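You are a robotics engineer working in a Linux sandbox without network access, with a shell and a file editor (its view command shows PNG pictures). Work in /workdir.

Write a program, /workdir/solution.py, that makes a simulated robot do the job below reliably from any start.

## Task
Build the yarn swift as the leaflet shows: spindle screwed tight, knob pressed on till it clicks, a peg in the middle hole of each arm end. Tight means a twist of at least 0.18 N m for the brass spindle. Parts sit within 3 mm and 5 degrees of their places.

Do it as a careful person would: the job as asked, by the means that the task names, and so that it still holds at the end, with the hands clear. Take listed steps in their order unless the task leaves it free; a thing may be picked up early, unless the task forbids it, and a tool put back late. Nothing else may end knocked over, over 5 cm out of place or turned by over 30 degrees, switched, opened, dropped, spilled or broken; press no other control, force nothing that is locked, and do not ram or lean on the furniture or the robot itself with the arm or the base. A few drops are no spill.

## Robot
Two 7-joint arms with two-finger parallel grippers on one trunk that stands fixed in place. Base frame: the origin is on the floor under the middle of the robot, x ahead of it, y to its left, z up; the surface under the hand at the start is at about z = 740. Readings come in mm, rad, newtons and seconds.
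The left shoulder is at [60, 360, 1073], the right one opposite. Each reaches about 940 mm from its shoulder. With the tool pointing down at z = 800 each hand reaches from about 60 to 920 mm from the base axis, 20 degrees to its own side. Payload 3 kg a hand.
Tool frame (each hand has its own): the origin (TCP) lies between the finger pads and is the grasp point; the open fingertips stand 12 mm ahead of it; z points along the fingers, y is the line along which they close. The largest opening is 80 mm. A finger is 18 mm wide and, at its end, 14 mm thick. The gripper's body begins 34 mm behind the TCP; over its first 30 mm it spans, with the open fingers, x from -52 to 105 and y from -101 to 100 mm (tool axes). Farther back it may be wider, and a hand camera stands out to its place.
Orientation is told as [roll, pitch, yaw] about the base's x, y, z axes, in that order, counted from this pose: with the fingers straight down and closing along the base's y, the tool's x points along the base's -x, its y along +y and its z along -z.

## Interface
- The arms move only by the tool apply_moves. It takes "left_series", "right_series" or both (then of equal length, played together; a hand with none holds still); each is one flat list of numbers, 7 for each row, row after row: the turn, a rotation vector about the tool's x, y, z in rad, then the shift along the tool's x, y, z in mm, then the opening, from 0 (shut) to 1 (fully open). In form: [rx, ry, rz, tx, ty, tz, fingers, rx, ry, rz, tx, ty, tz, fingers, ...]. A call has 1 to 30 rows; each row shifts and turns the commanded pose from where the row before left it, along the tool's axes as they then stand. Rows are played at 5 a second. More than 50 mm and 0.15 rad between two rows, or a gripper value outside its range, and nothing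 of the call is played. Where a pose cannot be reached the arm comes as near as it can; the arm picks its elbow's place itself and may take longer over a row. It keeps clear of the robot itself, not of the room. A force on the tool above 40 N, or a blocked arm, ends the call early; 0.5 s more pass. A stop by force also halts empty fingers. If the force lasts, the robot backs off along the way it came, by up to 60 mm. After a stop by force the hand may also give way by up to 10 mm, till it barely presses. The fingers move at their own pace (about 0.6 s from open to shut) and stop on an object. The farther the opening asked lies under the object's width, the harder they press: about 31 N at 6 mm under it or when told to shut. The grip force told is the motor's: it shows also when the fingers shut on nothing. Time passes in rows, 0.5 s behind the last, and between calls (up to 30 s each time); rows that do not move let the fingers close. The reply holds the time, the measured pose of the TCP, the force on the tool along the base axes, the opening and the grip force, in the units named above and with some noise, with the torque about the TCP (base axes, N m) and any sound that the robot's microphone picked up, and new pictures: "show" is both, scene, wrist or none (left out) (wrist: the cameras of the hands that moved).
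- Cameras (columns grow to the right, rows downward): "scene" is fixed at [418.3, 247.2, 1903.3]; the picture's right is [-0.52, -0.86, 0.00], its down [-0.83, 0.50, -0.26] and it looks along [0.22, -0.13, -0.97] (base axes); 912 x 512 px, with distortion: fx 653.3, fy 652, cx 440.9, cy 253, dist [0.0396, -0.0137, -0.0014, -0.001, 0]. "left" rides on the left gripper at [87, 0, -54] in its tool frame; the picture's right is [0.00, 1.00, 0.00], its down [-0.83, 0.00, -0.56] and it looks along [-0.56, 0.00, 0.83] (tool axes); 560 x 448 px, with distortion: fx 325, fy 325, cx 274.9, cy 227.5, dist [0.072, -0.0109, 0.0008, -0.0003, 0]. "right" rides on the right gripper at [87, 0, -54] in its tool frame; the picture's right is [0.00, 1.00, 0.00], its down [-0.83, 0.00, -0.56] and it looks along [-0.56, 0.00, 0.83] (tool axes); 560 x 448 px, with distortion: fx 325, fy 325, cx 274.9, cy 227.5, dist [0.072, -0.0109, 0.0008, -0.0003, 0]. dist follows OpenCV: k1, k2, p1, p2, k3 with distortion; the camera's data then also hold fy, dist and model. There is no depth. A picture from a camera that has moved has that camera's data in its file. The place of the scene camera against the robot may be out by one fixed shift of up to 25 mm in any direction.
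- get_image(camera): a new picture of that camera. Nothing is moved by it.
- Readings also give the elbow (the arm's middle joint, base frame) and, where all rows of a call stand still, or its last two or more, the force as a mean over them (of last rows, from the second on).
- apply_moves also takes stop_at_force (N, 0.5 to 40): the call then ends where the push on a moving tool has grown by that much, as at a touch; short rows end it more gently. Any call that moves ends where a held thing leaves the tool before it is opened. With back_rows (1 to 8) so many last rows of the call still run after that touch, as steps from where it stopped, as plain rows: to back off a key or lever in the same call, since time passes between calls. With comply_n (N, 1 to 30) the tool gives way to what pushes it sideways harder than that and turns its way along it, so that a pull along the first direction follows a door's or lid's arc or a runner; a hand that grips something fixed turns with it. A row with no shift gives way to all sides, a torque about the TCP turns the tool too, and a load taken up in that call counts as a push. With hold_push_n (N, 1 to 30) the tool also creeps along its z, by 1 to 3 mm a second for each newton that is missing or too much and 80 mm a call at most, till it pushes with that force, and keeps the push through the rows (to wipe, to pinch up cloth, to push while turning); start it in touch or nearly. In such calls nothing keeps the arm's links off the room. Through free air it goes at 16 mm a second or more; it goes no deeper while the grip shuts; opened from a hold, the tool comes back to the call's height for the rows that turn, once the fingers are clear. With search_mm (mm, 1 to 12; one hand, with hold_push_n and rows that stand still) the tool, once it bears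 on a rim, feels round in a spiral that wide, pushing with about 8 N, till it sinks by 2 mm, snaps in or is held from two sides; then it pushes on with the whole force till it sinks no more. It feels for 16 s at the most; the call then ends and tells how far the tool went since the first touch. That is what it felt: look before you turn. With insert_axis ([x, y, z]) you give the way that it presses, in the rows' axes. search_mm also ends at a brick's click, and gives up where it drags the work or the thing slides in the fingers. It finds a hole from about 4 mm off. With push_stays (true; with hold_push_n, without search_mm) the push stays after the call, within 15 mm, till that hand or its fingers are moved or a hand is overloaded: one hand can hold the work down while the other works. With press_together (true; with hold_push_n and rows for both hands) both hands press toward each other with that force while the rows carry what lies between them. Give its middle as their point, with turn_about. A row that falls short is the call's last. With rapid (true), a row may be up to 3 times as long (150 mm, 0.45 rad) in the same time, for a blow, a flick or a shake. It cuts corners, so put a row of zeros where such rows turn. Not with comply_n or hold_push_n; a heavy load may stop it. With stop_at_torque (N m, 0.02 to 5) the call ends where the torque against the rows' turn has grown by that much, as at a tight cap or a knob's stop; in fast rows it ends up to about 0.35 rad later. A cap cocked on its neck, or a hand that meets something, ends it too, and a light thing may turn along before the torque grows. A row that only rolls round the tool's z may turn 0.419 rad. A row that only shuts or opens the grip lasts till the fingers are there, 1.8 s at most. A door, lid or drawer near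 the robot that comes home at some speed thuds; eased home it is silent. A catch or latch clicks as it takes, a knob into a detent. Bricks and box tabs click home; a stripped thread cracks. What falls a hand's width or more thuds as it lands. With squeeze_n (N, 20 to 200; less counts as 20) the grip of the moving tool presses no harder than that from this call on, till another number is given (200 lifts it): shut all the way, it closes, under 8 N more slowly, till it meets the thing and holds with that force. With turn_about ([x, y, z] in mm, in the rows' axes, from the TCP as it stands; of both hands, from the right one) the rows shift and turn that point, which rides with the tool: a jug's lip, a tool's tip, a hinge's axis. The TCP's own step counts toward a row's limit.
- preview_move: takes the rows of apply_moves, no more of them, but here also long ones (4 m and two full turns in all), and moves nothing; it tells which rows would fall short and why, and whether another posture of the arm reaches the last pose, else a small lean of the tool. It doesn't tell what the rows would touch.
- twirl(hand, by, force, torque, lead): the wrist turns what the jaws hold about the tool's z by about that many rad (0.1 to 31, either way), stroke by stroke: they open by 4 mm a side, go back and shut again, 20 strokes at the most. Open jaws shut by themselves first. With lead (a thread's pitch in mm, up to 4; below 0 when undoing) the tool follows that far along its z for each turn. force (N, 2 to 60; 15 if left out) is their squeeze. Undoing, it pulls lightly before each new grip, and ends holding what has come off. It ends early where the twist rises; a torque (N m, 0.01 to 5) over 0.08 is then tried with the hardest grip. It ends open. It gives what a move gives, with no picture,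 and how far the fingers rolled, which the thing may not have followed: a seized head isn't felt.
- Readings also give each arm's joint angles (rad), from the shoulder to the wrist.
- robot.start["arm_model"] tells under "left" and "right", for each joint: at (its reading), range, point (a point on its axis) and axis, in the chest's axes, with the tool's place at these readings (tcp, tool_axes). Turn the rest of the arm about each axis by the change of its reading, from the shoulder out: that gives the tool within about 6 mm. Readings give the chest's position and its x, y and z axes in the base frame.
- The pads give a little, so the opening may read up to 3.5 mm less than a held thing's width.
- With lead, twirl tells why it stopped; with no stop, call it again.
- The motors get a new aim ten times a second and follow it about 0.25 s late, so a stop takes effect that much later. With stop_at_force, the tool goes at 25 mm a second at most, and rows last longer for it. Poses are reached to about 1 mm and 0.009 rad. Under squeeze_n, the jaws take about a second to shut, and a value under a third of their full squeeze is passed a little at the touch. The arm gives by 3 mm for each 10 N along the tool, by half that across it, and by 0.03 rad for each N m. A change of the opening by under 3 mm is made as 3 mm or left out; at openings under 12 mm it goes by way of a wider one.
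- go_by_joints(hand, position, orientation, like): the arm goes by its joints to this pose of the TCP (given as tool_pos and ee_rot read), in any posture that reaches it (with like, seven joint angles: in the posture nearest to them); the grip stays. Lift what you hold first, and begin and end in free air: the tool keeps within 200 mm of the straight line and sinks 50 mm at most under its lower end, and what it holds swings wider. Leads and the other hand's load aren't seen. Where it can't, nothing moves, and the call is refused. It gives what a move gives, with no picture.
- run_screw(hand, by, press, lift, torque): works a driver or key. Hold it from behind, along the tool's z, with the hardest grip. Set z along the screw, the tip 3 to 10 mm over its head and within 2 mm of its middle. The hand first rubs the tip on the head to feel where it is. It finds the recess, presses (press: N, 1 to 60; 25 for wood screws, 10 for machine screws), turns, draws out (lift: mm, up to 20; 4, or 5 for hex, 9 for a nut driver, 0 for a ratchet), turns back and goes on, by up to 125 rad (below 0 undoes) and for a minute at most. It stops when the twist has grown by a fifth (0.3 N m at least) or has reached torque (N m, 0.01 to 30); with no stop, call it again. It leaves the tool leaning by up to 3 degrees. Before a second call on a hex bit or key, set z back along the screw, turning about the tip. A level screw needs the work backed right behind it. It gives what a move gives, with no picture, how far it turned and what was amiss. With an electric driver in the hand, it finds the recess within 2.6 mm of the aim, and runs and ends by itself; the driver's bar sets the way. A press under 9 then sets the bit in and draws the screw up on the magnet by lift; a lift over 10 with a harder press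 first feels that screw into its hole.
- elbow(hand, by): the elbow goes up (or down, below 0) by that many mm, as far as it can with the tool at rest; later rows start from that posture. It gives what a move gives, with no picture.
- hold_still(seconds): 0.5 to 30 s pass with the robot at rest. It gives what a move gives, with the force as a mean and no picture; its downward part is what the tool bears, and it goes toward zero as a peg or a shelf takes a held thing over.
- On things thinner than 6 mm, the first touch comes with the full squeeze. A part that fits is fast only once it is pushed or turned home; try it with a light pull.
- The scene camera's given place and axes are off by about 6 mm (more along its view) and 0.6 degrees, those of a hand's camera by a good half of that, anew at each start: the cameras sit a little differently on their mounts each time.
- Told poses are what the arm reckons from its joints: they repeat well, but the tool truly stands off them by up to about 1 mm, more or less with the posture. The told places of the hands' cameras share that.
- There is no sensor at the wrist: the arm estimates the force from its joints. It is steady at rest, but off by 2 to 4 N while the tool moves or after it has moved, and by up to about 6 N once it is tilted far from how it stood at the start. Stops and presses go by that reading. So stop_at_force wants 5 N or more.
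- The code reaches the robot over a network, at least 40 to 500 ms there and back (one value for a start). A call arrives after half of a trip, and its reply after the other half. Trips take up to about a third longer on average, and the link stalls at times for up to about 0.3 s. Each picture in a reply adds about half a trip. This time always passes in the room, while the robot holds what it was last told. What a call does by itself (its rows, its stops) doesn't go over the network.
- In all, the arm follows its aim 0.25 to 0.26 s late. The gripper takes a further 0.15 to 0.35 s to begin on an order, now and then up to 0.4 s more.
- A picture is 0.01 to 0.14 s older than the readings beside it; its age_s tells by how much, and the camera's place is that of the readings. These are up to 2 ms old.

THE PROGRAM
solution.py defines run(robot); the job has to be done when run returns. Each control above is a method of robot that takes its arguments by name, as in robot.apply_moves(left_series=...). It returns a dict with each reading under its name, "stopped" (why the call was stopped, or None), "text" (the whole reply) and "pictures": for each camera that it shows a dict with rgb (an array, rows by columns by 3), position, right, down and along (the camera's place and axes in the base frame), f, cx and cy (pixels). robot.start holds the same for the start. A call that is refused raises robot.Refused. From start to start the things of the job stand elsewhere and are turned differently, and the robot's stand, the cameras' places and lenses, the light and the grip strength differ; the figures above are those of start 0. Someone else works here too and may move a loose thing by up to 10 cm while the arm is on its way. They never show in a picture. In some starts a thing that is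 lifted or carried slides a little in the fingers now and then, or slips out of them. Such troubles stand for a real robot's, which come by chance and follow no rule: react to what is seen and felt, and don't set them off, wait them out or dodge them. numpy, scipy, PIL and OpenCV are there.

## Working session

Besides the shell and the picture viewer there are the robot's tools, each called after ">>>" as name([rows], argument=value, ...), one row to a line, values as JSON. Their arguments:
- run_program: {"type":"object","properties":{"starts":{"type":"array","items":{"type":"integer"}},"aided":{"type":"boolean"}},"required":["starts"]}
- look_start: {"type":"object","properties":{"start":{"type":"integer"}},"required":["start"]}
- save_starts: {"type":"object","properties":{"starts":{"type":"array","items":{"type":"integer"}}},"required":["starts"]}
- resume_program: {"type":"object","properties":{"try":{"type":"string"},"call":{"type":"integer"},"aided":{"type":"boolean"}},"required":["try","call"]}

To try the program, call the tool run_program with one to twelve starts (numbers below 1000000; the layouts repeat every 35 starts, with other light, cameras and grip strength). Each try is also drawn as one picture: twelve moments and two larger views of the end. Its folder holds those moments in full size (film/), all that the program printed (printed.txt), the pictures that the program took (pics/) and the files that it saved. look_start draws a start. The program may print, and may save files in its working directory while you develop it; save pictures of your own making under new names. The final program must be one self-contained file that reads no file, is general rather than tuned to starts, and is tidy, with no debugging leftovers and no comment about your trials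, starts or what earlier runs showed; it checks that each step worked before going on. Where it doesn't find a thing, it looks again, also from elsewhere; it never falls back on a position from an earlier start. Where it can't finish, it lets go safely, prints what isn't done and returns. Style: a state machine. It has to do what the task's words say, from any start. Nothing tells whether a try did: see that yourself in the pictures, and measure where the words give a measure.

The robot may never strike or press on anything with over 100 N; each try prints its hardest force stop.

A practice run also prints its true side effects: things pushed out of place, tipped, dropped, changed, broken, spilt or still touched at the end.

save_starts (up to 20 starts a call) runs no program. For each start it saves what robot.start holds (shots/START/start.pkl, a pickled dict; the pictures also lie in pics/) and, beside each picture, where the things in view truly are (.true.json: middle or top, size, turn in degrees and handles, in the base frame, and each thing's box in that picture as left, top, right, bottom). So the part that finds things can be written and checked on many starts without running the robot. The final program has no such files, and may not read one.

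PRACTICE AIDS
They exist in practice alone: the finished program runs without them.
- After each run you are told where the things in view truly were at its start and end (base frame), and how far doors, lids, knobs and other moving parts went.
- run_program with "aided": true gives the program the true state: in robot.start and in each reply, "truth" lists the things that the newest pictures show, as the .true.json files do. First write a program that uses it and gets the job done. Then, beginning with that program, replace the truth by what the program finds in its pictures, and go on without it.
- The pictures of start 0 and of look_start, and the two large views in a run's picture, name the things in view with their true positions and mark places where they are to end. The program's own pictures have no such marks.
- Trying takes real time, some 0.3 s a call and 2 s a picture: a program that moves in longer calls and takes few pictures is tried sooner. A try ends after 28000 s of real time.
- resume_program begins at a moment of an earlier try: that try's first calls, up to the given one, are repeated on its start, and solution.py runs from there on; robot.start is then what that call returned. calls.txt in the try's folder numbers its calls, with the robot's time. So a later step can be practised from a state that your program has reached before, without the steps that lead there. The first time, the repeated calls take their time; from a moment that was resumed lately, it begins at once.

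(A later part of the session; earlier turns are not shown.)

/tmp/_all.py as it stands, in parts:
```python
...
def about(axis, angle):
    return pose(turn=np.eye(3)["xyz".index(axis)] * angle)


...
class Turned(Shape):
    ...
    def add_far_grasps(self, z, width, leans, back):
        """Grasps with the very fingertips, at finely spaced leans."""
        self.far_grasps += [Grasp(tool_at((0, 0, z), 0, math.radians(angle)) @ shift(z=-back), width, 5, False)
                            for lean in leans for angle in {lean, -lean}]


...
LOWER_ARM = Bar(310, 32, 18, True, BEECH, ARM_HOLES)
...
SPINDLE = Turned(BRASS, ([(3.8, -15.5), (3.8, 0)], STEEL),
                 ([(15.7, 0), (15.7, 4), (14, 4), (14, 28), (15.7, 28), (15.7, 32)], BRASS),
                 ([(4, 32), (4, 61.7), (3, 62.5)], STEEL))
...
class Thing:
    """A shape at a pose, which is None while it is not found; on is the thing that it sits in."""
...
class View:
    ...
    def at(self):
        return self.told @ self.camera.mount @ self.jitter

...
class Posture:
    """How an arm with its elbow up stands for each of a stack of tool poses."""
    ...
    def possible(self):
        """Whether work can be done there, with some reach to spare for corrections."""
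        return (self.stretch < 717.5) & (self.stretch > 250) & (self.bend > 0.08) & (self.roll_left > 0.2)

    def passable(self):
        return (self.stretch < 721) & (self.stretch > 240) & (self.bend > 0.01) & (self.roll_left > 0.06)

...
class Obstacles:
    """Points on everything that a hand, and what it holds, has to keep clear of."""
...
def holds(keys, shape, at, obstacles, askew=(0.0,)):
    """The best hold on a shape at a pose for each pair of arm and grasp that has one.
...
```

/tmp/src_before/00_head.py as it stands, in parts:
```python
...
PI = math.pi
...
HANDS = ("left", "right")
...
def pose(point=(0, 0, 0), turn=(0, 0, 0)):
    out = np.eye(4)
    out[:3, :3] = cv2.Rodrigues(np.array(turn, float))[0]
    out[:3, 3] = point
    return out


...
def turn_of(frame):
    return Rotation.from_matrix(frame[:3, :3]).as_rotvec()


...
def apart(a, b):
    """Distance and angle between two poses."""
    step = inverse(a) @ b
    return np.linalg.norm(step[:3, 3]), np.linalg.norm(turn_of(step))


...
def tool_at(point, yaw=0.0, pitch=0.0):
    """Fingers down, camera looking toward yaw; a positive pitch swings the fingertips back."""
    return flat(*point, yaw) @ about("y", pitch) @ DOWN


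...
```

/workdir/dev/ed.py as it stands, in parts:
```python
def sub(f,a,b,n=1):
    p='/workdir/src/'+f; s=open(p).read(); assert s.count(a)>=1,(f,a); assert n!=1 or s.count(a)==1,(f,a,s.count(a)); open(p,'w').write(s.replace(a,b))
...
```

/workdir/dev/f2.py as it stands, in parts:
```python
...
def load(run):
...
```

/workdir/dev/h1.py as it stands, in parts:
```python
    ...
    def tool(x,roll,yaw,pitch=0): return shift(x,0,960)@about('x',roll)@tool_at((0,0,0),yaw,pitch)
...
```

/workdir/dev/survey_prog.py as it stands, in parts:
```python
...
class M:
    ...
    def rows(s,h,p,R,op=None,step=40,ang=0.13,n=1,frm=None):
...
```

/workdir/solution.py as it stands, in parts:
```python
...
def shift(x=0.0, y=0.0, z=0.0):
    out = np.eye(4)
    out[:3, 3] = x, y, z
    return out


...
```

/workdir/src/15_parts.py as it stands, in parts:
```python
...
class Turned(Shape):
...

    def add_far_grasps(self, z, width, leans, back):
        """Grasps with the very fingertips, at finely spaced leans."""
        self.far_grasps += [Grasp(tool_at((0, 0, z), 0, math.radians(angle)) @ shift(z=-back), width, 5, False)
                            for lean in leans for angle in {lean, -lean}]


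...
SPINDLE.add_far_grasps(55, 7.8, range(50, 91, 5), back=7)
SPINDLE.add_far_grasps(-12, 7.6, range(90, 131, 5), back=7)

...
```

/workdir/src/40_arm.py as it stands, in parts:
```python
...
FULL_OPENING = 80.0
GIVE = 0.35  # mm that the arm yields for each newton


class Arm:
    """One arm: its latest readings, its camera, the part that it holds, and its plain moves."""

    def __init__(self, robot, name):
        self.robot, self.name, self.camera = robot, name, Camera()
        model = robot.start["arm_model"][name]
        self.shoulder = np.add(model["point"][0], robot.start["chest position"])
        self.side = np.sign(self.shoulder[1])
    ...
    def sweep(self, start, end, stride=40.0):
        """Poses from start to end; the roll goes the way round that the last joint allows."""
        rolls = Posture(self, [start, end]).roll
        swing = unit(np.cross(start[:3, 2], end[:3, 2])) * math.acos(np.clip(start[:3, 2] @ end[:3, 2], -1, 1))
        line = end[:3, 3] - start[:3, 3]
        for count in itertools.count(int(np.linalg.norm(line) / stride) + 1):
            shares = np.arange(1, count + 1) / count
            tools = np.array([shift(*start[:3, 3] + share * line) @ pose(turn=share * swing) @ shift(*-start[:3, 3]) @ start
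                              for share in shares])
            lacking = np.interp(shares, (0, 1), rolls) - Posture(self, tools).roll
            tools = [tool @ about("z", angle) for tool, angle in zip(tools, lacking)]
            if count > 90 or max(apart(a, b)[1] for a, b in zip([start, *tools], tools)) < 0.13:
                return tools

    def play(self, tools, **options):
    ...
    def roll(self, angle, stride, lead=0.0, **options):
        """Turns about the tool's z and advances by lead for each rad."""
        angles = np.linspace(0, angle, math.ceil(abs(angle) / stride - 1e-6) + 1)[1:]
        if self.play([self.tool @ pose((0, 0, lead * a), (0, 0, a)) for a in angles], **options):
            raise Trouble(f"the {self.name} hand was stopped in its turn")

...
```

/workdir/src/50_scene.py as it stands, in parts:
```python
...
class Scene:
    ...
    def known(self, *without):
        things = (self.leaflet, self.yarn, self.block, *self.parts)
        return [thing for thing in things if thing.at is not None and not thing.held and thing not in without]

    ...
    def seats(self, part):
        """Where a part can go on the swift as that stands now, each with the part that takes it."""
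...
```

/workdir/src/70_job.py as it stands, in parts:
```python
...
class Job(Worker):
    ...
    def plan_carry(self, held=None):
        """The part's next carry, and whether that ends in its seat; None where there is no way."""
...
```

```bash
cd /workdir; cat src/70_job.py
```

```text
# ---------------------------------------------------------------- the job

class State(Enum):
    SURVEY = auto()
    CHOOSE = auto()
    PICK = auto()
    DRAG = auto()
    PASS = auto()
    PLACE = auto()
    SET_DOWN = auto()
    SCREW = auto()
    PRESS = auto()
    INSPECT = auto()
    RECOVER = auto()
    SEARCH = auto()
    FINISH = auto()
    DONE = auto()


# How far above its seat a part is still clear of what takes it.
ENTRY = {UPPER_FOOT: 20, SPINDLE: 10, LOWER_ARM: 31, UPPER_ARM: 31, KNOB: 10, PEG: 16}
FREE_TURN, MOST_TURN = 22.0, 45.0  # the spindle surely runs free up to the first, and is home before the second
MOST_STROKES = 40
LEAD = 1.25 / (2 * PI)
HOLD_DOWN = 16.0  # keeps the feet from turning along with the spindle
TIGHT_TWIST = 0.24
PATIENCE = 45  # states that one step may go through


def rise(twists, count):
    """By how much the last twists lie, on average, above that of the free-running spindle."""
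    return sum(twists[-count:]) / count - np.clip(np.median([0, *twists[:-4]]), -0.05, 0.1)


class Job(Worker):
    """The leaflet's steps as a state machine; each state's method returns the next state."""

    def __init__(self, robot):
        super().__init__(robot)
        self.mishaps = Trouble, robot.Refused, ValueError  # the last: a fit that had nothing to go by
        self.site = self.part = None
        self.twisted = self.tight = self.clicked = self.inspected = False
        self.effort, self.misses, self.free_turn = Counter(), 0, 0.0

    def run(self):
        state = State.SURVEY
        while state is not State.DONE:
            step = len(self.scene.swift())
            self.effort[step] += 1
            if self.effort[step] > PATIENCE:
                state = State.FINISH
            try:
                state = getattr(self, "on_" + state.name.lower())()
            except self.mishaps as trouble:
                print(f"{state.name.lower()}: {trouble}")
                self.effort[step] += PATIENCE // 2 * isinstance(trouble, Lost)
                state = State.RECOVER

    def holder(self):
        return next((arm for arm in self.arms if arm.load), None)

    def on_survey(self):
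        scene, spindle = self.scene, self.scene.spindle
        views = [arm.first_view for arm in self.arms] + self.scan()
        for arm in self.arms:
            arm.camera.learn_tint(views)
        scene.survey(views)
        if any(thing.at is None for thing in (scene.block, *scene.bars)):
            for spot in scene.table.spots():
                views += self.study(spot, 130, 1, views)
            scene.survey(views)
        if scene.block.at is None:
            raise Lost("the peg block is not to be seen")
        point = carry(scene.block.at, (130, 0, 15)) if spindle.at is None else carry(spindle.at, (0, 0, 16))
        scene.find(spindle, views + self.study(point, 45, 2), as_laid_out=True)
        return State.CHOOSE

    def on_choose(self):
        scene, swift = self.scene, self.scene.swift()
        self.part = scene.lower_foot
        if self.part.at is None:
            return State.SEARCH
        if len(swift) == 1 and not scene.rests_on(scene.upper_foot, self.part):
            self.site = choose_site(self.arms, self.part, scene.known(self.part), scene.table, self.site)
            if apart(self.site, self.part.at)[0] > 1:
                return State.PICK
        if scene.spindle in swift and not self.tight:
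            return State.SCREW
        if scene.knob in swift and not self.clicked:
            return State.PRESS
        self.part = next((part for part in scene.parts if part not in swift), None)
        return State.INSPECT if not self.part else State.SEARCH if self.part.at is None else State.PICK

    def plan_carry(self, held=None):
        """The part's next carry, and whether that ends in its seat; None where there is no way."""
        scene, part = self.scene, self.part
        if part is not scene.lower_foot and not scene.seats(part):
            return None
        goal, site = (self.site, self.site) if part is scene.lower_foot else (scene.seats(part)[0][0], scene.lower_foot.at)
        reserved = [Thing("site", LOWER_ARM, site @ about("z", angle)) for angle in (0, PI / 2)]
        reserved = Obstacles(scene.known(part) + reserved, scene.table)
        regrip = bool(held) and self.misses > (part is not scene.spindle)
        plan = plan_carry(self.arms, part, goal, self.obstacles(part), reserved, held, regrip)
        return plan and (*plan, plan[2] is goal and part is not scene.lower_foot)

    def on_pick(self):
        plan = self.plan_carry()
        if not plan:
            return State.DRAG
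        if not self.pick(self.part, plan[0]):
            return State.CHOOSE
        self.misses = 0
        if self.part is self.scene.spindle:
            self.free_turn, self.twisted, self.tight = FREE_TURN, False, False
        return State.PLACE

    def on_drag(self):
        """Slides a part that no grasp serves a little way over the table."""
        scene, part = self.scene, self.part
        if part.on:
            raise Trouble(f"no hand can bring the {part.name} to its place")
        arm, tool, step = plan_drag(self.arms, part, self.obstacles(part))
        self.travel(arm, raised(tool))
        planned = part.at
        if (not scene.track(part, [self.look(arm)]) and part.doubt()) or apart(planned, part.at)[0] > 4:
            raise Trouble(f"the {part.name} is not where it was")
        arm.set_opening(0)
        arm.feel(shift(z=-4) @ tool, 6)
        arm.push_along(step, 7)
        arm.ease_off()
        arm.withdraw(0)
        scene.put(part, shift(*step) @ part.at)
        return State.SEARCH

    def on_pass(self):
        """Gives an overturned bar a quarter turn by passing it to the other hand."""
        part, giver = self.part, self.holder()
        taker = next(arm for arm in self.arms if arm is not giver)
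        tool, hold = plan_meeting(giver, taker, self.scene.known(), self.scene.table)
        spin = inverse(tool @ giver.in_hand) @ hold.at
        self.travel(giver, tool)
        self.look(giver)
        tool = part.at @ spin @ hold.grasp.tool
        taker.follow(self.route(taker, raised(tool, 110)))
        taker.move(raised(tool))
        taker.reach_for(part, tool, hold.grasp.width + 2 * hold.gap)
        taker.grip(part, hold.grasp.width)
        giver.load, part.at = None, part.at @ spin
        taker.take(part, hold)
        giver.withdraw(8)
        self.park(giver)
        self.look(taker)
        return State.PLACE

    def on_place(self):
        scene, part, arm = self.scene, self.part, self.holder()
        if self.astray(arm):
            return State.SET_DOWN
        if arm.hold.grasp.quarters:
            return State.PASS
        plan = self.plan_carry(arm.hold)
        if not plan:
            return State.SET_DOWN
        _, hold, end, seated = plan
        spun, taker = hold.at, None
        if seated:
            spin = inverse(end) @ spun
            self.misses += 1
            self.insert(arm, spin)
            seat, taker = scene.seats(part)[0]
            spun = seat @ spin
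        else:
            self.travel(arm, shift(z=30) @ spun @ inverse(arm.in_hand))
            self.look(arm)
            if self.lower(arm, spun @ inverse(arm.in_hand), np.inf) > 14:
                raise Trouble(f"the {part.name} met something on the table")
        arm.withdraw(hold.gap)
        part.at, part.on = spun, taker
        view = self.look(arm)
        if not scene.track(part, [view]) or (taker in scene.bars and scene.check(taker, [view]) is False):
            part.lose()
            raise Trouble(f"the {part.name} is not seen where it was put")
        return State.CHOOSE

    def on_set_down(self):
        """Puts the held part down, to be found and gripped anew."""
        part, arm = self.part, self.holder()
        self.set_downs[part] += 1
        self.put_aside(arm)
        arm.withdraw(arm.hold.gap)
        part.lose()
        raise Trouble(f"the {part.name} could not be brought to its place as it was held")

    def insert(self, arm, spin):
        """Lowers the held part into its seat; the knob is pressed on as well."""
        part = arm.load
        tool = self.line_up(arm, spin, ENTRY[part.shape] + 4)
        play = {KNOB: 6, SPINDLE: 6.5, PEG: 8}.get(part.shape, 4)
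        clicks = arm.clicks
        if self.lower(arm, tool, play, 1.5 if part.shape is PEG else 4) > play:
            arm.feel(shift(z=ENTRY[part.shape]) @ arm.tool, 15)
            raise Trouble(f"the {part.name} did not go in")
        if part.shape is KNOB:
            arm.press(26, 10)
            arm.ease_off()
            self.clicked = arm.clicks > clicks

    def on_screw(self):
        """Turns the spindle by its upper flange, in long strokes at first."""
        scene, spindle, foot = self.scene, self.scene.spindle, self.scene.upper_foot
        self.part = spindle

        def flange():
            return np.r_[foot.at[:2, 3], np.clip(spindle.at[2, 3] - scene.table.z, 20, 25.5) + scene.table.z + 33]

        arm, start, swing = self.widest_swing(flange(), 32, self.obstacles(spindle))
        start = shift(*-flange()) @ start
        self.travel(arm, raised(shift(*flange()) @ start))
        views = [self.look(arm)]
        if not scene.track(foot, views) and foot.doubt():
            raise Trouble("the feet are not where they were")
        upright = spindle.at
        scene.find(spindle, views)
        if spindle.on is not foot:
            spindle.at, spindle.on = upright, foot
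            if spindle.doubt():
                spindle.lose()
                raise Trouble("the spindle does not stand upright in the feet")
        arm.reach_for(spindle, shift(*flange()) @ start, 44)
        twists, turned = [], 0.0
        for _ in range(MOST_STROKES):
            arm.grip(spindle, 31.4)
            angle = min(swing, self.free_turn)
            if angle > 0.4:
                arm.roll(angle, 0.4, LEAD)
            else:
                angle = self.tighten(arm, min(swing, 2.4), twists)
            turned, self.free_turn = turned + angle, self.free_turn - angle
            spindle.at = shift(*flange() - (33 + LEAD * angle) * UP)
            if rise(twists, 4) > TIGHT_TWIST or turned > MOST_TURN:
                break
            arm.set_opening(44)
            arm.roll(-angle, 0.4)
            arm.move(shift(*flange()) @ start)
        arm.withdraw(6)
        if rise(twists, 4) <= TIGHT_TWIST:
            spindle.lose()
            raise Trouble("the spindle does not draw tight")
        spindle.at, yaw = foot.at @ shift(z=20), yaw_of(foot.at)
        seen = scene.track(foot, [self.look(arm)], turns=-0.15 * np.arange(1, 7))
        # Only a tight spindle drags the held-down feet round; without that sign the twist has to be felt twice.
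        self.tight, self.twisted = self.twisted or not seen or wrap(yaw - yaw_of(foot.at)) > 0.07, True
        if not seen:
            raise Trouble("the feet have moved")
        return State.CHOOSE

    def tighten(self, arm, swing, twists):
        """Turns in small steps, holding the work down, until the twist stays high; returns the angle."""
        angle = 0.0
        while angle < swing - 0.29 and rise(twists, 4) <= TIGHT_TWIST and arm.width > 29:
            step = 0.1 if max(rise(twists, 1), rise(twists[:-1], 1)) > 0.16 else 0.3
            arm.roll(step, 0.1, hold_push_n=HOLD_DOWN)
            angle += step
            twists.append(arm.moment[2])
        arm.ease_off()
        return angle

    def on_press(self):
        """Presses the knob home with the shut fingertips."""
        scene, knob = self.scene, self.scene.knob
        self.part, obstacles = knob, self.obstacles(knob)
        tips = [tool_at(carry(knob.at, (0, 0, 28.5 + 12)), yaw) for yaw in np.arange(12) * PI / 6]
        ways = [(Posture(arm, tool).strain()[0], arm, tool) for arm in self.arms for tool in tips
                if Posture(arm, [tool, raised(tool)]).possible().all() and obstacles.room(arm, tool, 0)[0]]
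        if not ways:
            raise Trouble("no hand can press the knob")
        _, arm, tool = min(ways, key=lambda way: way[0])
        tool = inverse(knob.at) @ tool
        self.travel(arm, raised(knob.at @ tool))
        if not scene.track(scene.upper_arm, [self.look(arm)]) and scene.upper_arm.doubt():
            raise Trouble("the swift is not where it was")
        tool, clicks = knob.at @ tool, arm.clicks
        arm.set_opening(0)
        arm.feel(shift(z=-3) @ tool, 8)
        arm.press(30, 10)
        self.clicked = arm.clicks > clicks or arm.tool[2, 3] < tool[2, 3] + 1
        arm.ease_off()
        arm.withdraw(0)
        if not self.clicked:
            raise Trouble("the knob does not click")
        return State.CHOOSE

    def on_inspect(self):
        """Looks at the finished swift from several sides."""
        scene = self.scene
        self.part = scene.lower_foot
        missing = scene.refresh(self.study(carry(scene.lower_foot.at, (0, 0, 70)), 150, 3))
        if missing:
            raise Trouble(f"the {missing[0].name} is not in its place")
        self.inspected = len(scene.swift()) == len(scene.parts)
        return State.FINISH if self.inspected else State.CHOOSE

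    def on_recover(self):
        """Frees the hands from what they were at; a blocked one feels its way to its own side."""
        for arm in self.arms:
            blocked, arm.blocked = arm.blocked, False
            arm.ease_off()
            if not arm.load and arm.opening < FULL_OPENING:
                arm.withdraw(5)
            elif arm.load or blocked:
                arm.feel(shift(z=30) @ arm.tool, 20)
            if blocked:
                goal = self.scene.table.parking(arm.side)
                arm.feel(shift(*100 * unit(goal[:3, 3] - arm.tool[:3, 3])) @ arm.tool, 12)
                self.park(arm)
        return State.SEARCH if self.part else State.SURVEY

    def on_search(self):
        """Looks again around the thing last worked on, then farther and farther from it."""
        scene, holder = self.scene, self.holder()
        wanted = scene.lower_foot if holder else self.part
        views, rounds = [self.look(arm) for arm in self.arms if not self.parked(arm)], Counter()
        while wanted and not (holder and self.astray(holder)):
            start = wanted.last_seen if wanted.at is None else wanted.at[:3, 3]
            spots = [start, start, *sorted(scene.table.spots(), key=lambda spot: np.linalg.norm(spot - start))]
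            if rounds[wanted] == len(spots):
                raise Lost(f"the {wanted.name} is not to be seen")
            views += self.study(np.r_[spots[rounds[wanted]][:2], scene.table.z + 20], 130, 2, views)
            rounds[wanted] += 1
            missing = scene.refresh(views[-6:])
            wanted = next((thing for thing in missing if rounds[thing] < 2 or thing in (scene.lower_foot, self.part)), None)
        return State.PLACE if holder else State.CHOOSE

    def on_finish(self):
        """Lets go safely, clears the hands and tells what is not done."""
        scene = self.scene
        for arm in self.arms:
            with contextlib.suppress(*self.mishaps):
                if arm.load:
                    self.put_aside(arm)
            with contextlib.suppress(*self.mishaps):
                if arm.opening < FULL_OPENING:
                    arm.withdraw(5)
                self.park(arm)
        undone = [f"{part.name} not fitted" for part in scene.parts if part not in scene.swift()]
        undone += ["spindle not tight"] * (not self.tight) + ["knob not clicked"] * (not self.clicked)
        undone += ["last check not passed"] * (not self.inspected)
        print("Not done: " + "; ".join(undone) if undone else "The yarn swift is built.")
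        return State.DONE

    def put_aside(self, arm):
        """Lays the held part on a bare spot of the table, or failing that lowers it where it is.

        A bar that is astray goes straight back if it has just been lifted, else high above everything.
        """
        part, obstacles = arm.load, self.obstacles()
        lying = (hold.at for stage in stages([arm], part.shape, obstacles)
                 for hold in holds([(arm, arm.hold.grasp)], part.shape, stage, obstacles).values())
        as_held = (shift(*(spot - part.at[:3, 3]) * (1, 1, 0)) @ part.at for spot in open_spots([arm], obstacles, 160, 1))
        if not arm.astray or apart(arm.tool, shift(z=LIFT) @ arm.hold.tool)[0] > 10:
            goal = shift(z=190 if arm.astray else 30) @ next(itertools.chain(lying, as_held), part.at) @ inverse(arm.in_hand)
            arm.rise_to(goal)
            with contextlib.suppress(Trouble):
                self.travel(arm, goal)
        arm.feel(shift(z=self.scene.table.z - lowest(arm.hand_at(arm.tool))) @ arm.tool, 8)


def run(robot):
    Job(robot).run()
```

```bash
cd /workdir; cat runs/048_start290/printed.txt | cut -c1-250; grep -n -i "refus\|farther" runs/048_start290/calls.txt | cut -c1-250 | head; wc -l runs/048_start290/calls.txt; head -c 1200 runs/048_start290/calls.txt
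```

```text
pick: the lower foot is not where it was
place: the spindle did not go in
place: row 23 steps farther than a row can; nothing moved
search: row 3 steps farther than a row can; nothing moved
place: row 16 steps farther than a row can; nothing moved
place: row 16 steps farther than a row can; nothing moved
place: row 30 steps farther than a row can; nothing moved
place: row 29 steps farther than a row can; nothing moved
place: row 13 steps farther than a row can; nothing moved
The yarn swift is built.
442 runs/048_start290/calls.txt
1 1.1 s apply_moves
2 3.0 s apply_moves
3 4.0 s apply_moves
4 6.5 s apply_moves
5 8.7 s apply_moves
6 8.8 s get_image
7 11.7 s apply_moves
8 11.8 s get_image
9 15.1 s apply_moves
10 15.2 s get_image
11 18.7 s apply_moves
12 18.9 s get_image
13 22.1 s apply_moves
14 22.3 s get_image
15 25.3 s apply_moves
16 27.5 s apply_moves
17 27.7 s get_image
18 30.5 s apply_moves
19 30.7 s get_image
20 33.9 s apply_moves
21 34.1 s get_image
22 37.3 s apply_moves
23 37.5 s get_image
24 40.7 s apply_moves
25 40.9 s get_image
26 44.3 s apply_moves
27 75.1 s apply_moves
28 80.5 s apply_moves
29 80.7 s get_image
30 86.2 s apply_moves
31 86.4 s get_image
32 94.3 s apply_moves
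33 97.7 s apply_moves
34 97.9 s get_image
35 98.2 s get_image
36 101.0 s apply_moves
37 101.2 s get_image
38 104.5 s apply_moves
39 104.7 s get_image
40 112.6 s apply_moves
41 116.8 s apply_moves
42 117.0 s get_image
43 118.6 s apply_moves
44 122.3 s apply_moves
45 124.1 s apply_moves
46 126.0 s apply_moves
47 127.2 s apply_moves
48 127.4 s get_image
49 129.6 s apply_moves
50 129.7 s get_image
51 134.2 s apply_moves
52 135.5 s apply_moves
53 137.4 s apply_moves
54 138.7 s apply_moves
55 138.9 s get_image
56 144.1 s apply_moves
57
```

```bash
cd /workdir/dev; cat > sw.py <<'E'
from c6 import *
import types
start=pickle.load(open('/workdir/shots/0/start.pkl','rb')); arms=[Arm(types.SimpleNamespace(start=start),h) for h in HANDS]
rng=np.random.default_rng(0)
def rnd(arm):
    while True:
        t=tool_at((rng.uniform(400,800),rng.uniform(-300,300),rng.uniform(800,1000)),rng.uniform(-PI,PI),rng.uniform(-1.3,1.3))
        if Posture(arm,t).possible()[0]: return t
bad=0;n=0
for i in range(400):
    arm=arms[i%2]; a,b=rnd(arm),rnd(arm)
    w=arm.sweep(a,b,25); p=Posture(arm,[a,*w])
    if p.passable().all():
        n+=1
        w=arm.sweep(a,b); p=Posture(arm,[a,*w]); st=[apart(x,y)[1] for x,y in zip([a,*w],w)]
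        if max(st)>0.13: bad+=1; k=int(np.argmax(st)); print(len(w),k,round(max(st),2),p.bend[k-1:k+3].round(2),p.roll[k-1:k+3].round(2))
print(n,bad)
E
OMP_NUM_THREADS=1 timeout 200 python sw.py | tail -20; grep -n "def apart" -A6 ../src/00_head.py; grep -n "def turn_of" -A4 ../src/00_head.py; sed -n 95,135p ../runs/048_start290/calls.txt | tr '\n' ';'
```

```text
91 84 0.2 [0.1  0.11 0.13 0.17] [0.06 0.05 0.04 0.04]
91 39 0.63 [0.03 0.02 0.02 0.03] [-0.1  -0.07 -0.04 -0.02]
91 87 0.17 [0.1  0.1  0.13 0.19] [2.82 2.85 2.88 2.91]
91 76 0.21 [0.41 0.41 0.3  0.18] [0.55 0.59 0.63 0.66]
91 4 0.43 [0.03 0.02 0.02 0.03] [2.61 2.59 2.58 2.57]
91 0 0.24 [] []
398 6
84:def apart(a, b):
85-    """Distance and angle between two poses."""
86-    step = inverse(a) @ b
87-    return np.linalg.norm(step[:3, 3]), np.linalg.norm(turn_of(step))
88-
89-
90-DOWN = about("y", PI)
63:def turn_of(frame):
64-    return Rotation.from_matrix(frame[:3, :3]).as_rotvec()
65-
66-
67-def yaw_of(frame):
95 208.9 s apply_moves;96 210.0 s apply_moves;97 211.7 s apply_moves;98 212.8 s apply_moves;99 214.3 s apply_moves;100 215.4 s apply_moves;101 216.9 s apply_moves;102 218.0 s apply_moves;103 219.6 s apply_moves;104 220.7 s apply_moves;105 222.2 s apply_moves;106 223.5 s apply_moves;107 225.6 s apply_moves;108 225.8 s get_image;109 228.8 s apply_moves;110 229.0 s get_image;111 236.1 s apply_moves;112 238.2 s apply_moves;113 238.3 s get_image;114 248.0 s apply_moves;115 254.1 s apply_moves;116 254.3 s get_image;117 261.9 s apply_moves;118 264.2 s apply_moves;119 264.4 s get_image;120 270.5 s apply_moves;121 270.7 s get_image;122 279.2 s apply_moves;123 285.9 s apply_moves;124 287.6 s apply_moves;125 287.8 s get_image;126 294.9 s apply_moves;127 296.2 s apply_moves;128 296.4 s get_image;129 308.9 s apply_moves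;130 315.6 s apply_moves;131 318.0 s apply_moves;132 318.2 s get_image;133 324.8 s apply_moves;134 325.0 s get_image;135 332.1 s apply_moves;
```

View /workdir/runs/048_start290/film.png

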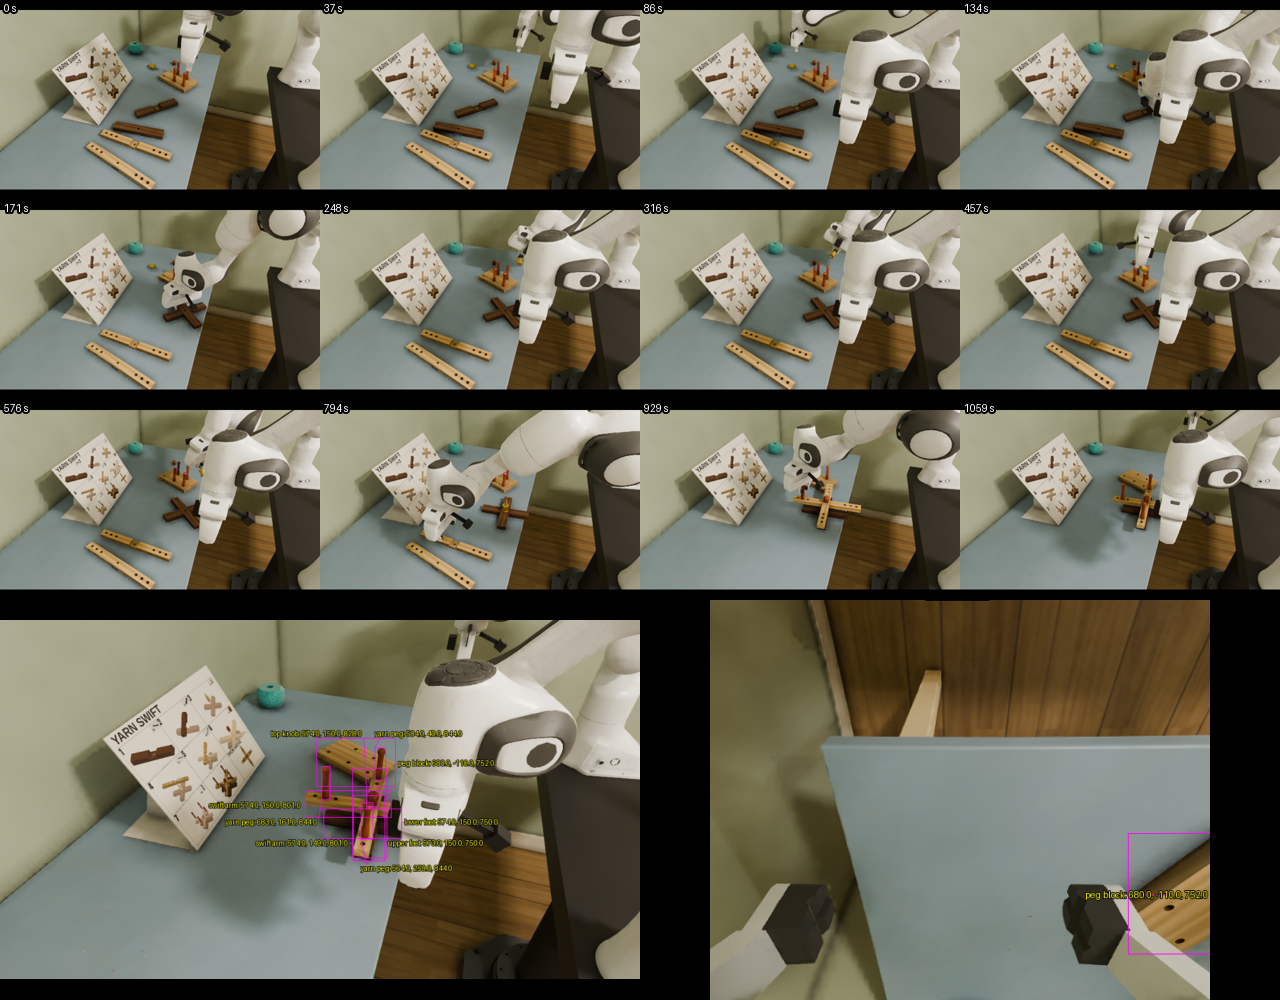

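```bash
cd /workdir/dev; cp -r ../src /tmp/src_047; cat > fix1.py <<'E'
from ed import *
sub('40_arm.py','''            if count > 90 or max(apart(a, b)[1] for a, b in zip([start, *tools], tools)) < 0.13:
                return tools
''','''            steps = list(zip([start, *tools], tools))
            if count > 90 or max(apart(a, b)[1] for a, b in steps) < ROW_TURN:
                return [tool for a, b in steps for tool in split(a, b)]
''')
sub('40_arm.py','''GIVE = 0.35  # mm that the arm yields for each newton

''','''GIVE = 0.35  # mm that the arm yields for each newton
ROW_TURN = 0.13


def split(start, end):
    """Poses from start to end, as few as will keep the turn between them within a row."""
    step, count = inverse(start) @ end, int(apart(start, end)[1] / ROW_TURN) + 1
    return [start @ pose(share * step[:3, 3], share * turn_of(step)) for share in np.arange(1, count + 1) / count]

''')
E
cat ed.py; python fix1.py; OMP_NUM_THREADS=1 timeout 200 python sw.py | tail -5; OMP_NUM_THREADS=1 python s291.py | head -30; grep -n "def pose" -A10 ../src/00_head.py
```

```text
def sub(f,a,b,n=1):
    p='/workdir/src/'+f; s=open(p).read(); assert s.count(a)>=1,(f,a); assert n!=1 or s.count(a)==1,(f,a,s.count(a)); open(p,'w').write(s.replace(a,b))
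def between(f,a,z,b):
    p='/workdir/src/'+f; s=open(p).read(); assert s.count(a)==1,(f,a,s.count(a)); i=s.index(a); j=s.index(z,i+1) if z else len(s); open(p,'w').write(s[:i]+b+s[j:])
398 0
7.8 [ 5.  0. 59.] lean 40 stretch 704 686 bend 0.17 0.18 roll 2.09 body -19.8 False low 5.8
7.8 [-5.  0. 59.] lean 40 stretch 704 686 bend 0.17 0.18 roll 0.49 body 8.1 False low 5.8
7.8 [-6.  0. 59.] lean 35 stretch 709 693 bend 0.31 0.32 roll 0.50 body 12.0 False low 6.2
7.8 [ 6.  0. 59.] lean 35 stretch 709 693 bend 0.31 0.32 roll 2.09 body -9.1 False low 6.2
7.8 [-6.  0. 58.] lean 30 stretch 716 702 bend 0.47 0.46 roll 0.50 body 12.0 False low 6.6
7.8 [ 6.  0. 58.] lean 30 stretch 716 702 bend 0.47 0.46 roll 2.08 body -14.2 False low 6.6
7.8 [ 6.  0. 58.] lean 25 stretch 725 713 bend 0.64 0.62 roll 2.08 body -8.2 True low 7.2
7.8 [-6.  0. 58.] lean 25 stretch 725 713 bend 0.64 0.62 roll 0.50 body 12.0 True low 7.2
38:def pose(point=(0, 0, 0), turn=(0, 0, 0)):
39-    out = np.eye(4)
40-    out[:3, :3] = cv2.Rodrigues(np.array(turn, float))[0]
41-    out[:3, 3] = point
42-    return out
43-
44-
45-def shift(x=0.0, y=0.0, z=0.0):
46-    out = np.eye(4)
47-    out[:3, 3] = x, y, z
48-    return out
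```

```bash
cd /workdir/dev; cat > t291.py <<'E'
from s291 import *
import time
def trial(label):
    t=time.time()
    goal=sc.seats(sp)[0][0]
    reserved=Obstacles(sc.known(sp)+[Thing("site", LOWER_ARM, sc.lower_foot.at @ about("z", a)) for a in (0, PI / 2)],sc.table)
    hs=holds(list(itertools.product(arms, SPINDLE.far_grasps)), SPINDLE, sp.at, ob, np.arange(-4, 5) / 10)
    for h in sorted(hs.values(),key=lambda h:h.cost)[:5]: print('  ',round(h.cost,1),h.arm.name,h.grasp.width,h.grasp.tool[:3,3].round(),'lean %.0f'%np.degrees(math.acos(-h.tool[2,2])),'gap',h.gap,'stretch %.0f'%Posture(h.arm,h.tool).stretch[0])
    p=plan_carry(arms,sp,goal,ob,reserved)
    print(label,len(SPINDLE.far_grasps),len(hs),p and (round(p[0].cost,1),p[2][:3,3].round()),round(time.time()-t,1))
trial('now')
base=list(SPINDLE.far_grasps)
for z,back,leans in ((61,8,range(52,77,3)),(59,8,range(52,77,3)),(59,7,range(52,80,3)),(57,8,range(52,80,3)),(60,9,range(52,80,3))):
    SPINDLE.far_grasps=list(base); SPINDLE.add_far_grasps(z,7.8,leans,back=back); trial((z,back))
print(sp.at.round(2))
E
OMP_NUM_THREADS=1 python t291.py; grep -n "def fingers_at" -B12 -A12 ../src/*.py | head -70
```

```text
now 74 0 None 0.5
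   11.3 right 7.8 [-7.  0. 65.] lean 26 gap 10.0 stretch 716
(61, 8) 92 1 (np.float64(11.3), array([ 620., -348.,  755.])) 1.3
(59, 8) 92 0 None 0.9
(59, 7) 94 0 None 0.9
(57, 8) 94 0 None 0.9
   11.4 right 7.8 [-8.  0. 64.] lean 26 gap 10.0 stretch 717
(60, 9) 94 1 (np.float64(11.4), array([ 620., -348.,  755.])) 1.3
[[ -0.     0.3   -0.95 949.  ]
 [ -0.    -0.95  -0.3  -80.19]
 [ -1.     0.     0.   755.25]
 [  0.     0.     0.     1.  ]]
../src/20_vision.py-20-
../src/20_vision.py-21-
../src/20_vision.py-22-def finger(side):
../src/20_vision.py-23-    shank = ((8, -7), (16, -7), (27, -26), (10, -26), (10, -36), (27, -36))
../src/20_vision.py-24-    return Shape(PLASTIC, [box((-9.5, 9.5), (0, side * 9), (-7, 12), RUBBER),
../src/20_vision.py-25-                           box((-9.5, 9.5), (side * 9, side * 14.5), (-7, 12), PLASTIC),
../src/20_vision.py-26-                           Solid([(x, side * y, z) for x in (-11, 11) for y, z in shank], PLASTIC)])
../src/20_vision.py-27-
../src/20_vision.py-28-
../src/20_vision.py-29-FINGERS = {side: finger(side) for side in (1, -1)}
../src/20_vision.py-30-
../src/20_vision.py-31-
../src/20_vision.py:32:def fingers_at(tool, width):
../src/20_vision.py-33-    return [Thing("finger", shape, tool @ shift(y=side * width / 2)) for side, shape in FINGERS.items()]
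../src/20_vision.py-34-
../src/20_vision.py-35-
../src/20_vision.py-36-class Camera:
../src/20_vision.py-37-    """What is learnt about a hand camera: how it sits on its mount, and the table's tint."""
../src/20_vision.py-38-
../src/20_vision.py-39-    def __init__(self):
../src/20_vision.py-40-        self.mount = np.eye(4)
../src/20_vision.py-41-        self.table_tint = np.zeros(3, np.float32)
../src/20_vision.py-42-
../src/20_vision.py-43-    def learn_tint(self, views):
../src/20_vision.py-44-        """The table is the coolest of the colours that fill much of the pictures."""
```

```bash
cd /workdir/dev; cat > fix2.py <<'E'
from ed import *
sub('15_parts.py','''    def add_far_grasps(self, z, width, leans, back):''','''    def add_far_grasps(self, z, width, leans, back, cost=5):''')
sub('15_parts.py','''@ shift(z=-back), width, 5, False)''','''@ shift(z=-back), width, cost, False)''')
sub('15_parts.py','''SPINDLE.add_far_grasps(-12,''','''SPINDLE.add_far_grasps(61, 7.8, range(52, 77, 2), back=8, cost=20)
SPINDLE.add_far_grasps(-12,''')
E
python fix2.py; OMP_NUM_THREADS=1 python t291.py | head -3; cd ..; ./mk; wc solution.py; python -m pyflakes solution.py 2>/dev/null | head; diff solution.py dev/plain_047.py | head -40
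```

```text
   26.3 right 7.8 [-7.  0. 65.] lean 26 gap 10.0 stretch 716
now 100 1 (np.float64(26.3), array([ 620., -348.,  755.])) 1.1
   11.3 right 7.8 [-7.  0. 65.] lean 26 gap 10.0 stretch 716
  2193  13254 110260 solution.py
334c334
<     def add_far_grasps(self, z, width, leans, back, cost=5):
---
>     def add_far_grasps(self, z, width, leans, back):
336c336
<         self.far_grasps += [Grasp(tool_at((0, 0, z), 0, math.radians(angle)) @ shift(z=-back), width, cost, False)
---
>         self.far_grasps += [Grasp(tool_at((0, 0, z), 0, math.radians(angle)) @ shift(z=-back), width, 5, False)
366d365
< SPINDLE.add_far_grasps(61, 7.8, range(52, 77, 2), back=8, cost=20)
1169,1175d1167
< ROW_TURN = 0.13
< 
< 
< def split(start, end):
<     """Poses from start to end, as few as will keep the turn between them within a row."""
<     step, count = inverse(start) @ end, int(apart(start, end)[1] / ROW_TURN) + 1
<     return [start @ pose(share * step[:3, 3], share * turn_of(step)) for share in np.arange(1, count + 1) / count]
1230,1232c1222,1223
<             steps = list(zip([start, *tools], tools))
<             if count > 90 or max(apart(a, b)[1] for a, b in steps) < ROW_TURN:
<                 return [tool for a, b in steps for tool in split(a, b)]
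---
>             if count > 90 or max(apart(a, b)[1] for a, b in zip([start, *tools], tools)) < 0.13:
>                 return tools
```

>>> run_program(starts=[290,291,293,294,295,296,297,298,299,300,301,302])

```text
start 290: the program ran to its end; ended at 561 s after 297 calls; force stops 0; side effects: none; picture: runs/049_start290/film.png
truly, at the start (base frame, mm): 
truly, at the end (base frame, mm): lower foot middle [577.0, 150.0, 750.0], turned -176.0 degrees; upper foot middle [576.0, 151.0, 750.0], turned -86.0 degrees; swift arm middle [576.0, 151.0, 801.0], turned 4.0 degrees; swift arm middle [576.0, 150.0, 801.0], turned -86.0 degrees; yarn peg middle [686.0, 159.0, 844.0], turned -92.0 degrees; yarn peg middle [585.0, 41.0, 844.0], turned -101.0 degrees; yarn peg middle [569.0, 260.0, 844.0], turned -85.0 degrees; brass spindle middle [577.0, 150.0, 783.0], turned -108.0 degrees; top knob middle [577.0, 150.0, 828.0], turned 150.0 degrees; peg block middle [680.0, -110.0, 752.0], turned -117.0 degrees
The yarn swift is built.

start 291: the program ran to its end; ended at 661 s after 337 calls; force stops 0; side effects: none; picture: runs/049_start291/film.png
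truly, at the start (base frame, mm): 
truly, at the end (base frame, mm): lower foot middle [621.0, 72.0, 750.0], turned 16.0 degrees; upper foot middle [620.0, 72.0, 750.0], turned -74.0 degrees; swift arm middle [620.0, 72.0, 801.0], turned -164.0 degrees; swift arm middle [621.0, 72.0, 801.0], turned -74.0 degrees; yarn peg middle [726.0, 102.0, 844.0], turned -59.0 degrees; yarn peg middle [651.0, -34.0, 844.0], turned -73.0 degrees; yarn peg middle [591.0, 178.0, 844.0], turned -30.0 degrees; yarn peg middle [515.0, 41.0, 844.0], turned -59.0 degrees; top knob middle [621.0, 72.0, 828.0], turned -174.0 degrees; peg block middle [705.0, -169.0, 752.0], turned -92.0 degrees
place: the spindle is not seen where it was put
pick: the lower arm slipped out of the fingers
The yarn swift is built.

start 293: the program ran to its end; ended at 601 s after 321 calls; force stops 0; side effects: none; picture: runs/049_start293/film.png
truly, at the start (base frame, mm): 
truly, at the end (base frame, mm): lower foot middle [531.0, 134.0, 750.0], turned -180.0 degrees; upper foot middle [530.0, 134.0, 750.0], turned -90.0 degrees; swift arm middle [531.0, 134.0, 801.0], turned 1.0 degrees; swift arm middle [531.0, 133.0, 801.0], turned -90.0 degrees; yarn peg middle [641.0, 135.0, 844.0], turned -74.0 degrees; yarn peg middle [532.0, 23.0, 844.0], turned -74.0 degrees; yarn peg middle [531.0, 244.0, 844.0], turned -90.0 degrees; brass spindle middle [531.0, 134.0, 783.0], turned -99.0 degrees; top knob middle [531.0, 134.0, 828.0], turned 19.0 degrees; peg block middle [656.0, -108.0, 752.0], turned -104.0 degrees
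The yarn swift is built.

start 294: the program ran to its end; ended at 571 s after 302 calls; force stops 0; side effects: none; picture: runs/049_start294/film.png
truly, at the start (base frame, mm): 
truly, at the end (base frame, mm): lower foot middle [569.0, 80.0, 750.0], turned 21.0 degrees; upper foot middle [568.0, 80.0, 750.0], turned -69.0 degrees; swift arm middle [569.0, 80.0, 801.0], turned 19.0 degrees; swift arm middle [568.0, 80.0, 801.0], turned -71.0 degrees; yarn peg middle [673.0, 116.0, 844.0], turned -86.0 degrees; yarn peg middle [533.0, 184.0, 844.0], turned -33.0 degrees; yarn peg middle [465.0, 43.0, 844.0], turned -56.0 degrees; brass spindle middle [569.0, 80.0, 783.0], turned -125.0 degrees; top knob middle [569.0, 80.0, 828.0], turned -105.0 degrees; peg block middle [650.0, -264.0, 752.0], turned -101.0 degrees
The yarn swift is built.

start 295: the program ran to its end; ended at 725 s after 400 calls; force stops 0; side effects: none; picture: runs/049_start295/film.png
truly, at the start (base frame, mm): 
truly, at the end (base frame, mm): lower foot middle [646.0, 25.0, 750.0], turned -53.0 degrees; upper foot middle [645.0, 26.0, 750.0], turned -143.0 degrees; swift arm middle [646.0, 25.0, 801.0], turned 37.0 degrees; swift arm middle [646.0, 25.0, 801.0], turned -53.0 degrees; yarn peg middle [734.0, 91.0, 844.0], turned -38.0 degrees; yarn peg middle [712.0, -63.0, 844.0], turned -83.0 degrees; yarn peg middle [580.0, 114.0, 844.0], turned -39.0 degrees; yarn peg middle [558.0, -41.0, 844.0], turned -68.0 degrees; brass spindle middle [646.0, 25.0, 783.0], turned -177.0 degrees; top knob middle [646.0, 25.0, 828.0], turned 143.0 degrees; peg block middle [612.0, -287.0, 752.0], turned -101.0 degrees
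pick: the upper foot slipped out of the fingers
place: the upper foot is not seen where it was put
pick: the lower arm is not where it was
pick: the knob slipped out of the fingers
place: the knob did not go in
place: the upper arm is not where it was
place: the knob is not seen where it was put
The yarn swift is built.

start 296: the program ran to its end; ended at 659 s after 316 calls; force stops 0; side effects: none; picture: runs/049_start296/film.png
truly, at the start (base frame, mm): 
truly, at the end (base frame, mm): lower foot middle [635.0, 43.0, 750.0], turned 16.0 degrees; upper foot middle [634.0, 43.0, 750.0], turned -74.0 degrees; swift arm middle [634.0, 43.0, 801.0], turned -164.0 degrees; swift arm middle [635.0, 43.0, 801.0], turned -73.0 degrees; yarn peg middle [740.0, 73.0, 844.0], turned -74.0 degrees; brass spindle middle [635.0, 43.0, 783.0], turned -117.0 degrees; top knob middle [635.0, 43.0, 828.0], turned -81.0 degrees; peg block middle [653.0, -208.0, 752.0], turned -93.0 degrees
The yarn swift is built.

start 297: the program ran to its end; ended at 547 s after 317 calls; force stops 0; side effects: none; picture: runs/049_start297/film.png
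truly, at the start (base frame, mm): 
truly, at the end (base frame, mm): lower foot middle [590.0, 1.0, 750.0], turned 33.0 degrees; upper foot middle [590.0, 1.0, 750.0], turned -57.0 degrees; swift arm middle [591.0, 1.0, 801.0], turned -146.0 degrees; swift arm middle [590.0, 1.0, 801.0], turned -56.0 degrees; yarn peg middle [529.0, 93.0, 844.0], turned -11.0 degrees; yarn peg middle [499.0, -60.0, 844.0], turned -26.0 degrees; brass spindle middle [590.0, 1.0, 783.0], turned -68.0 degrees; peg block middle [620.0, -346.0, 752.0], turned -59.0 degrees
The yarn swift is built.

start 298: the program ran to its end; ended at 686 s after 356 calls; force stops 0; side effects: none; picture: runs/049_start298/film.png
truly, at the start (base frame, mm): 
truly, at the end (base frame, mm): lower foot middle [591.0, -91.0, 750.0], turned 17.0 degrees; upper foot middle [591.0, -91.0, 750.0], turned -73.0 degrees; swift arm middle [591.0, -91.0, 801.0], turned 17.0 degrees; swift arm middle [591.0, -91.0, 801.0], turned -73.0 degrees; yarn peg middle [696.0, -59.0, 844.0], turned -43.0 degrees; yarn peg middle [624.0, -196.0, 844.0], turned -87.0 degrees; yarn peg middle [558.0, 15.0, 844.0], turned -43.0 degrees; yarn peg middle [486.0, -123.0, 844.0], turned -43.0 degrees; brass spindle middle [591.0, -91.0, 783.0], turned 42.0 degrees; top knob middle [591.0, -91.0, 828.0], turned 20.0 degrees; peg block middle [610.0, -375.0, 752.0], turned -85.0 degrees
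set_down: the lower arm could not be brought to its place as it was held
The yarn swift is built.

start 299: the program ran to its end; ended at 527 s after 310 calls; force stops 0; side effects: none; picture: runs/049_start299/film.png
truly, at the start (base frame, mm): 
truly, at the end (base frame, mm): lower foot middle [620.0, 15.0, 750.0], turned -122.0 degrees; upper foot middle [620.0, 15.0, 750.0], turned -32.0 degrees; swift arm middle [620.0, 15.0, 801.0], turned -123.0 degrees; swift arm middle [620.0, 15.0, 801.0], turned -32.0 degrees; yarn peg middle [561.0, -77.0, 844.0], turned -137.0 degrees; yarn peg middle [527.0, 74.0, 844.0], turned -78.0 degrees; brass spindle middle [620.0, 15.0, 783.0], turned -108.0 degrees; top knob middle [620.0, 15.0, 828.0], turned -126.0 degrees; peg block middle [603.0, -290.0, 752.0], turned -121.0 degrees
The yarn swift is built.

start 300: the program ran to its end; ended at 599 s after 310 calls; force stops 0; side effects: none; picture: runs/049_start300/film.png
truly, at the start (base frame, mm): 
truly, at the end (base frame, mm): lower foot middle [575.0, 30.0, 750.0], turned -172.0 degrees; swift arm middle [575.0, 30.0, 801.0], turned 8.0 degrees; swift arm middle [575.0, 30.0, 801.0], turned -82.0 degrees; yarn peg middle [684.0, 45.0, 844.0], turned -38.0 degrees; yarn peg middle [589.0, -79.0, 844.0], turned -81.0 degrees; yarn peg middle [560.0, 139.0, 844.0], turned -38.0 degrees; yarn peg middle [466.0, 15.0, 844.0], turned -37.0 degrees; brass spindle middle [575.0, 30.0, 783.0], turned 122.0 degrees; peg block middle [750.0, -237.0, 752.0], turned -63.0 degrees
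The yarn swift is built.

start 301: the program ran to its end; ended at 645 s after 314 calls; force stops 0; side effects: none; picture: runs/049_start301/film.png
truly, at the start (base frame, mm): 
truly, at the end (base frame, mm): lower foot middle [654.0, -77.0, 750.0], turned -142.0 degrees; upper foot middle [653.0, -77.0, 750.0], turned -52.0 degrees; swift arm middle [654.0, -77.0, 801.0], turned 38.0 degrees; swift arm middle [654.0, -77.0, 801.0], turned -52.0 degrees; yarn peg middle [741.0, -9.0, 844.0], turned -53.0 degrees; yarn peg middle [721.0, -163.0, 844.0], turned -82.0 degrees; yarn peg middle [586.0, 10.0, 844.0], turned -38.0 degrees; yarn peg middle [567.0, -145.0, 844.0], turned -52.0 degrees; brass spindle middle [654.0, -77.0, 783.0], turned 73.0 degrees; top knob middle [654.0, -77.0, 828.0], turned 5.0 degrees; peg block middle [765.0, -362.0, 752.0], turned -77.0 degrees
The yarn swift is built.

start 302: the program ran to its end; ended at 575 s after 326 calls; force stops 0; side effects: none; picture: runs/049_start302/film.png
truly, at the start (base frame, mm): 
truly, at the end (base frame, mm): lower foot middle [651.0, 32.0, 750.0], turned -143.0 degrees; upper foot middle [651.0, 32.0, 750.0], turned -53.0 degrees; swift arm middle [651.0, 32.0, 801.0], turned -143.0 degrees; swift arm middle [652.0, 32.0, 801.0], turned -53.0 degrees; yarn peg middle [740.0, 97.0, 844.0], turned -68.0 degrees; yarn peg middle [717.0, -56.0, 844.0], turned -83.0 degrees; yarn peg middle [586.0, 120.0, 844.0], turned -38.0 degrees; yarn peg middle [563.0, -34.0, 844.0], turned -68.0 degrees; brass spindle middle [651.0, 32.0, 783.0], turned -88.0 degrees; top knob middle [651.0, 32.0, 828.0], turned -45.0 degrees; peg block middle [668.0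, -215.0, 752.0], turned -95.0 degrees
The yarn swift is built.
```

```bash
cd /workdir; ls runs/049_start296/pics | tail -6; cat > dev/last.py <<'E'
import sys,glob,cv2,numpy as np
run=sys.argv[1]; rows=[]
for s in sys.argv[2:]:
    fs=sorted(glob.glob(f'/workdir/runs/{run}_start{s}/pics/*.png'))[-3:]
    ims=[cv2.resize(cv2.imread(f),(330,264),interpolation=cv2.INTER_AREA) for f in fs]
    cv2.putText(ims[0],s,(5,22),0,0.8,(0,0,255),2); rows.append(np.hstack(ims))
if len(rows)%2: rows.append(0*rows[0])
cv2.imwrite('/tmp/a.png',np.vstack([np.hstack(rows[i:i+2]) for i in range(0,len(rows),2)]))
E
rm -f /tmp/a.png; python dev/last.py 049 290 291 293 294 296 297 299 300
```

```text
352_right.json
352_right.png
354_right.json
354_right.png
357_right.json
357_right.png
```

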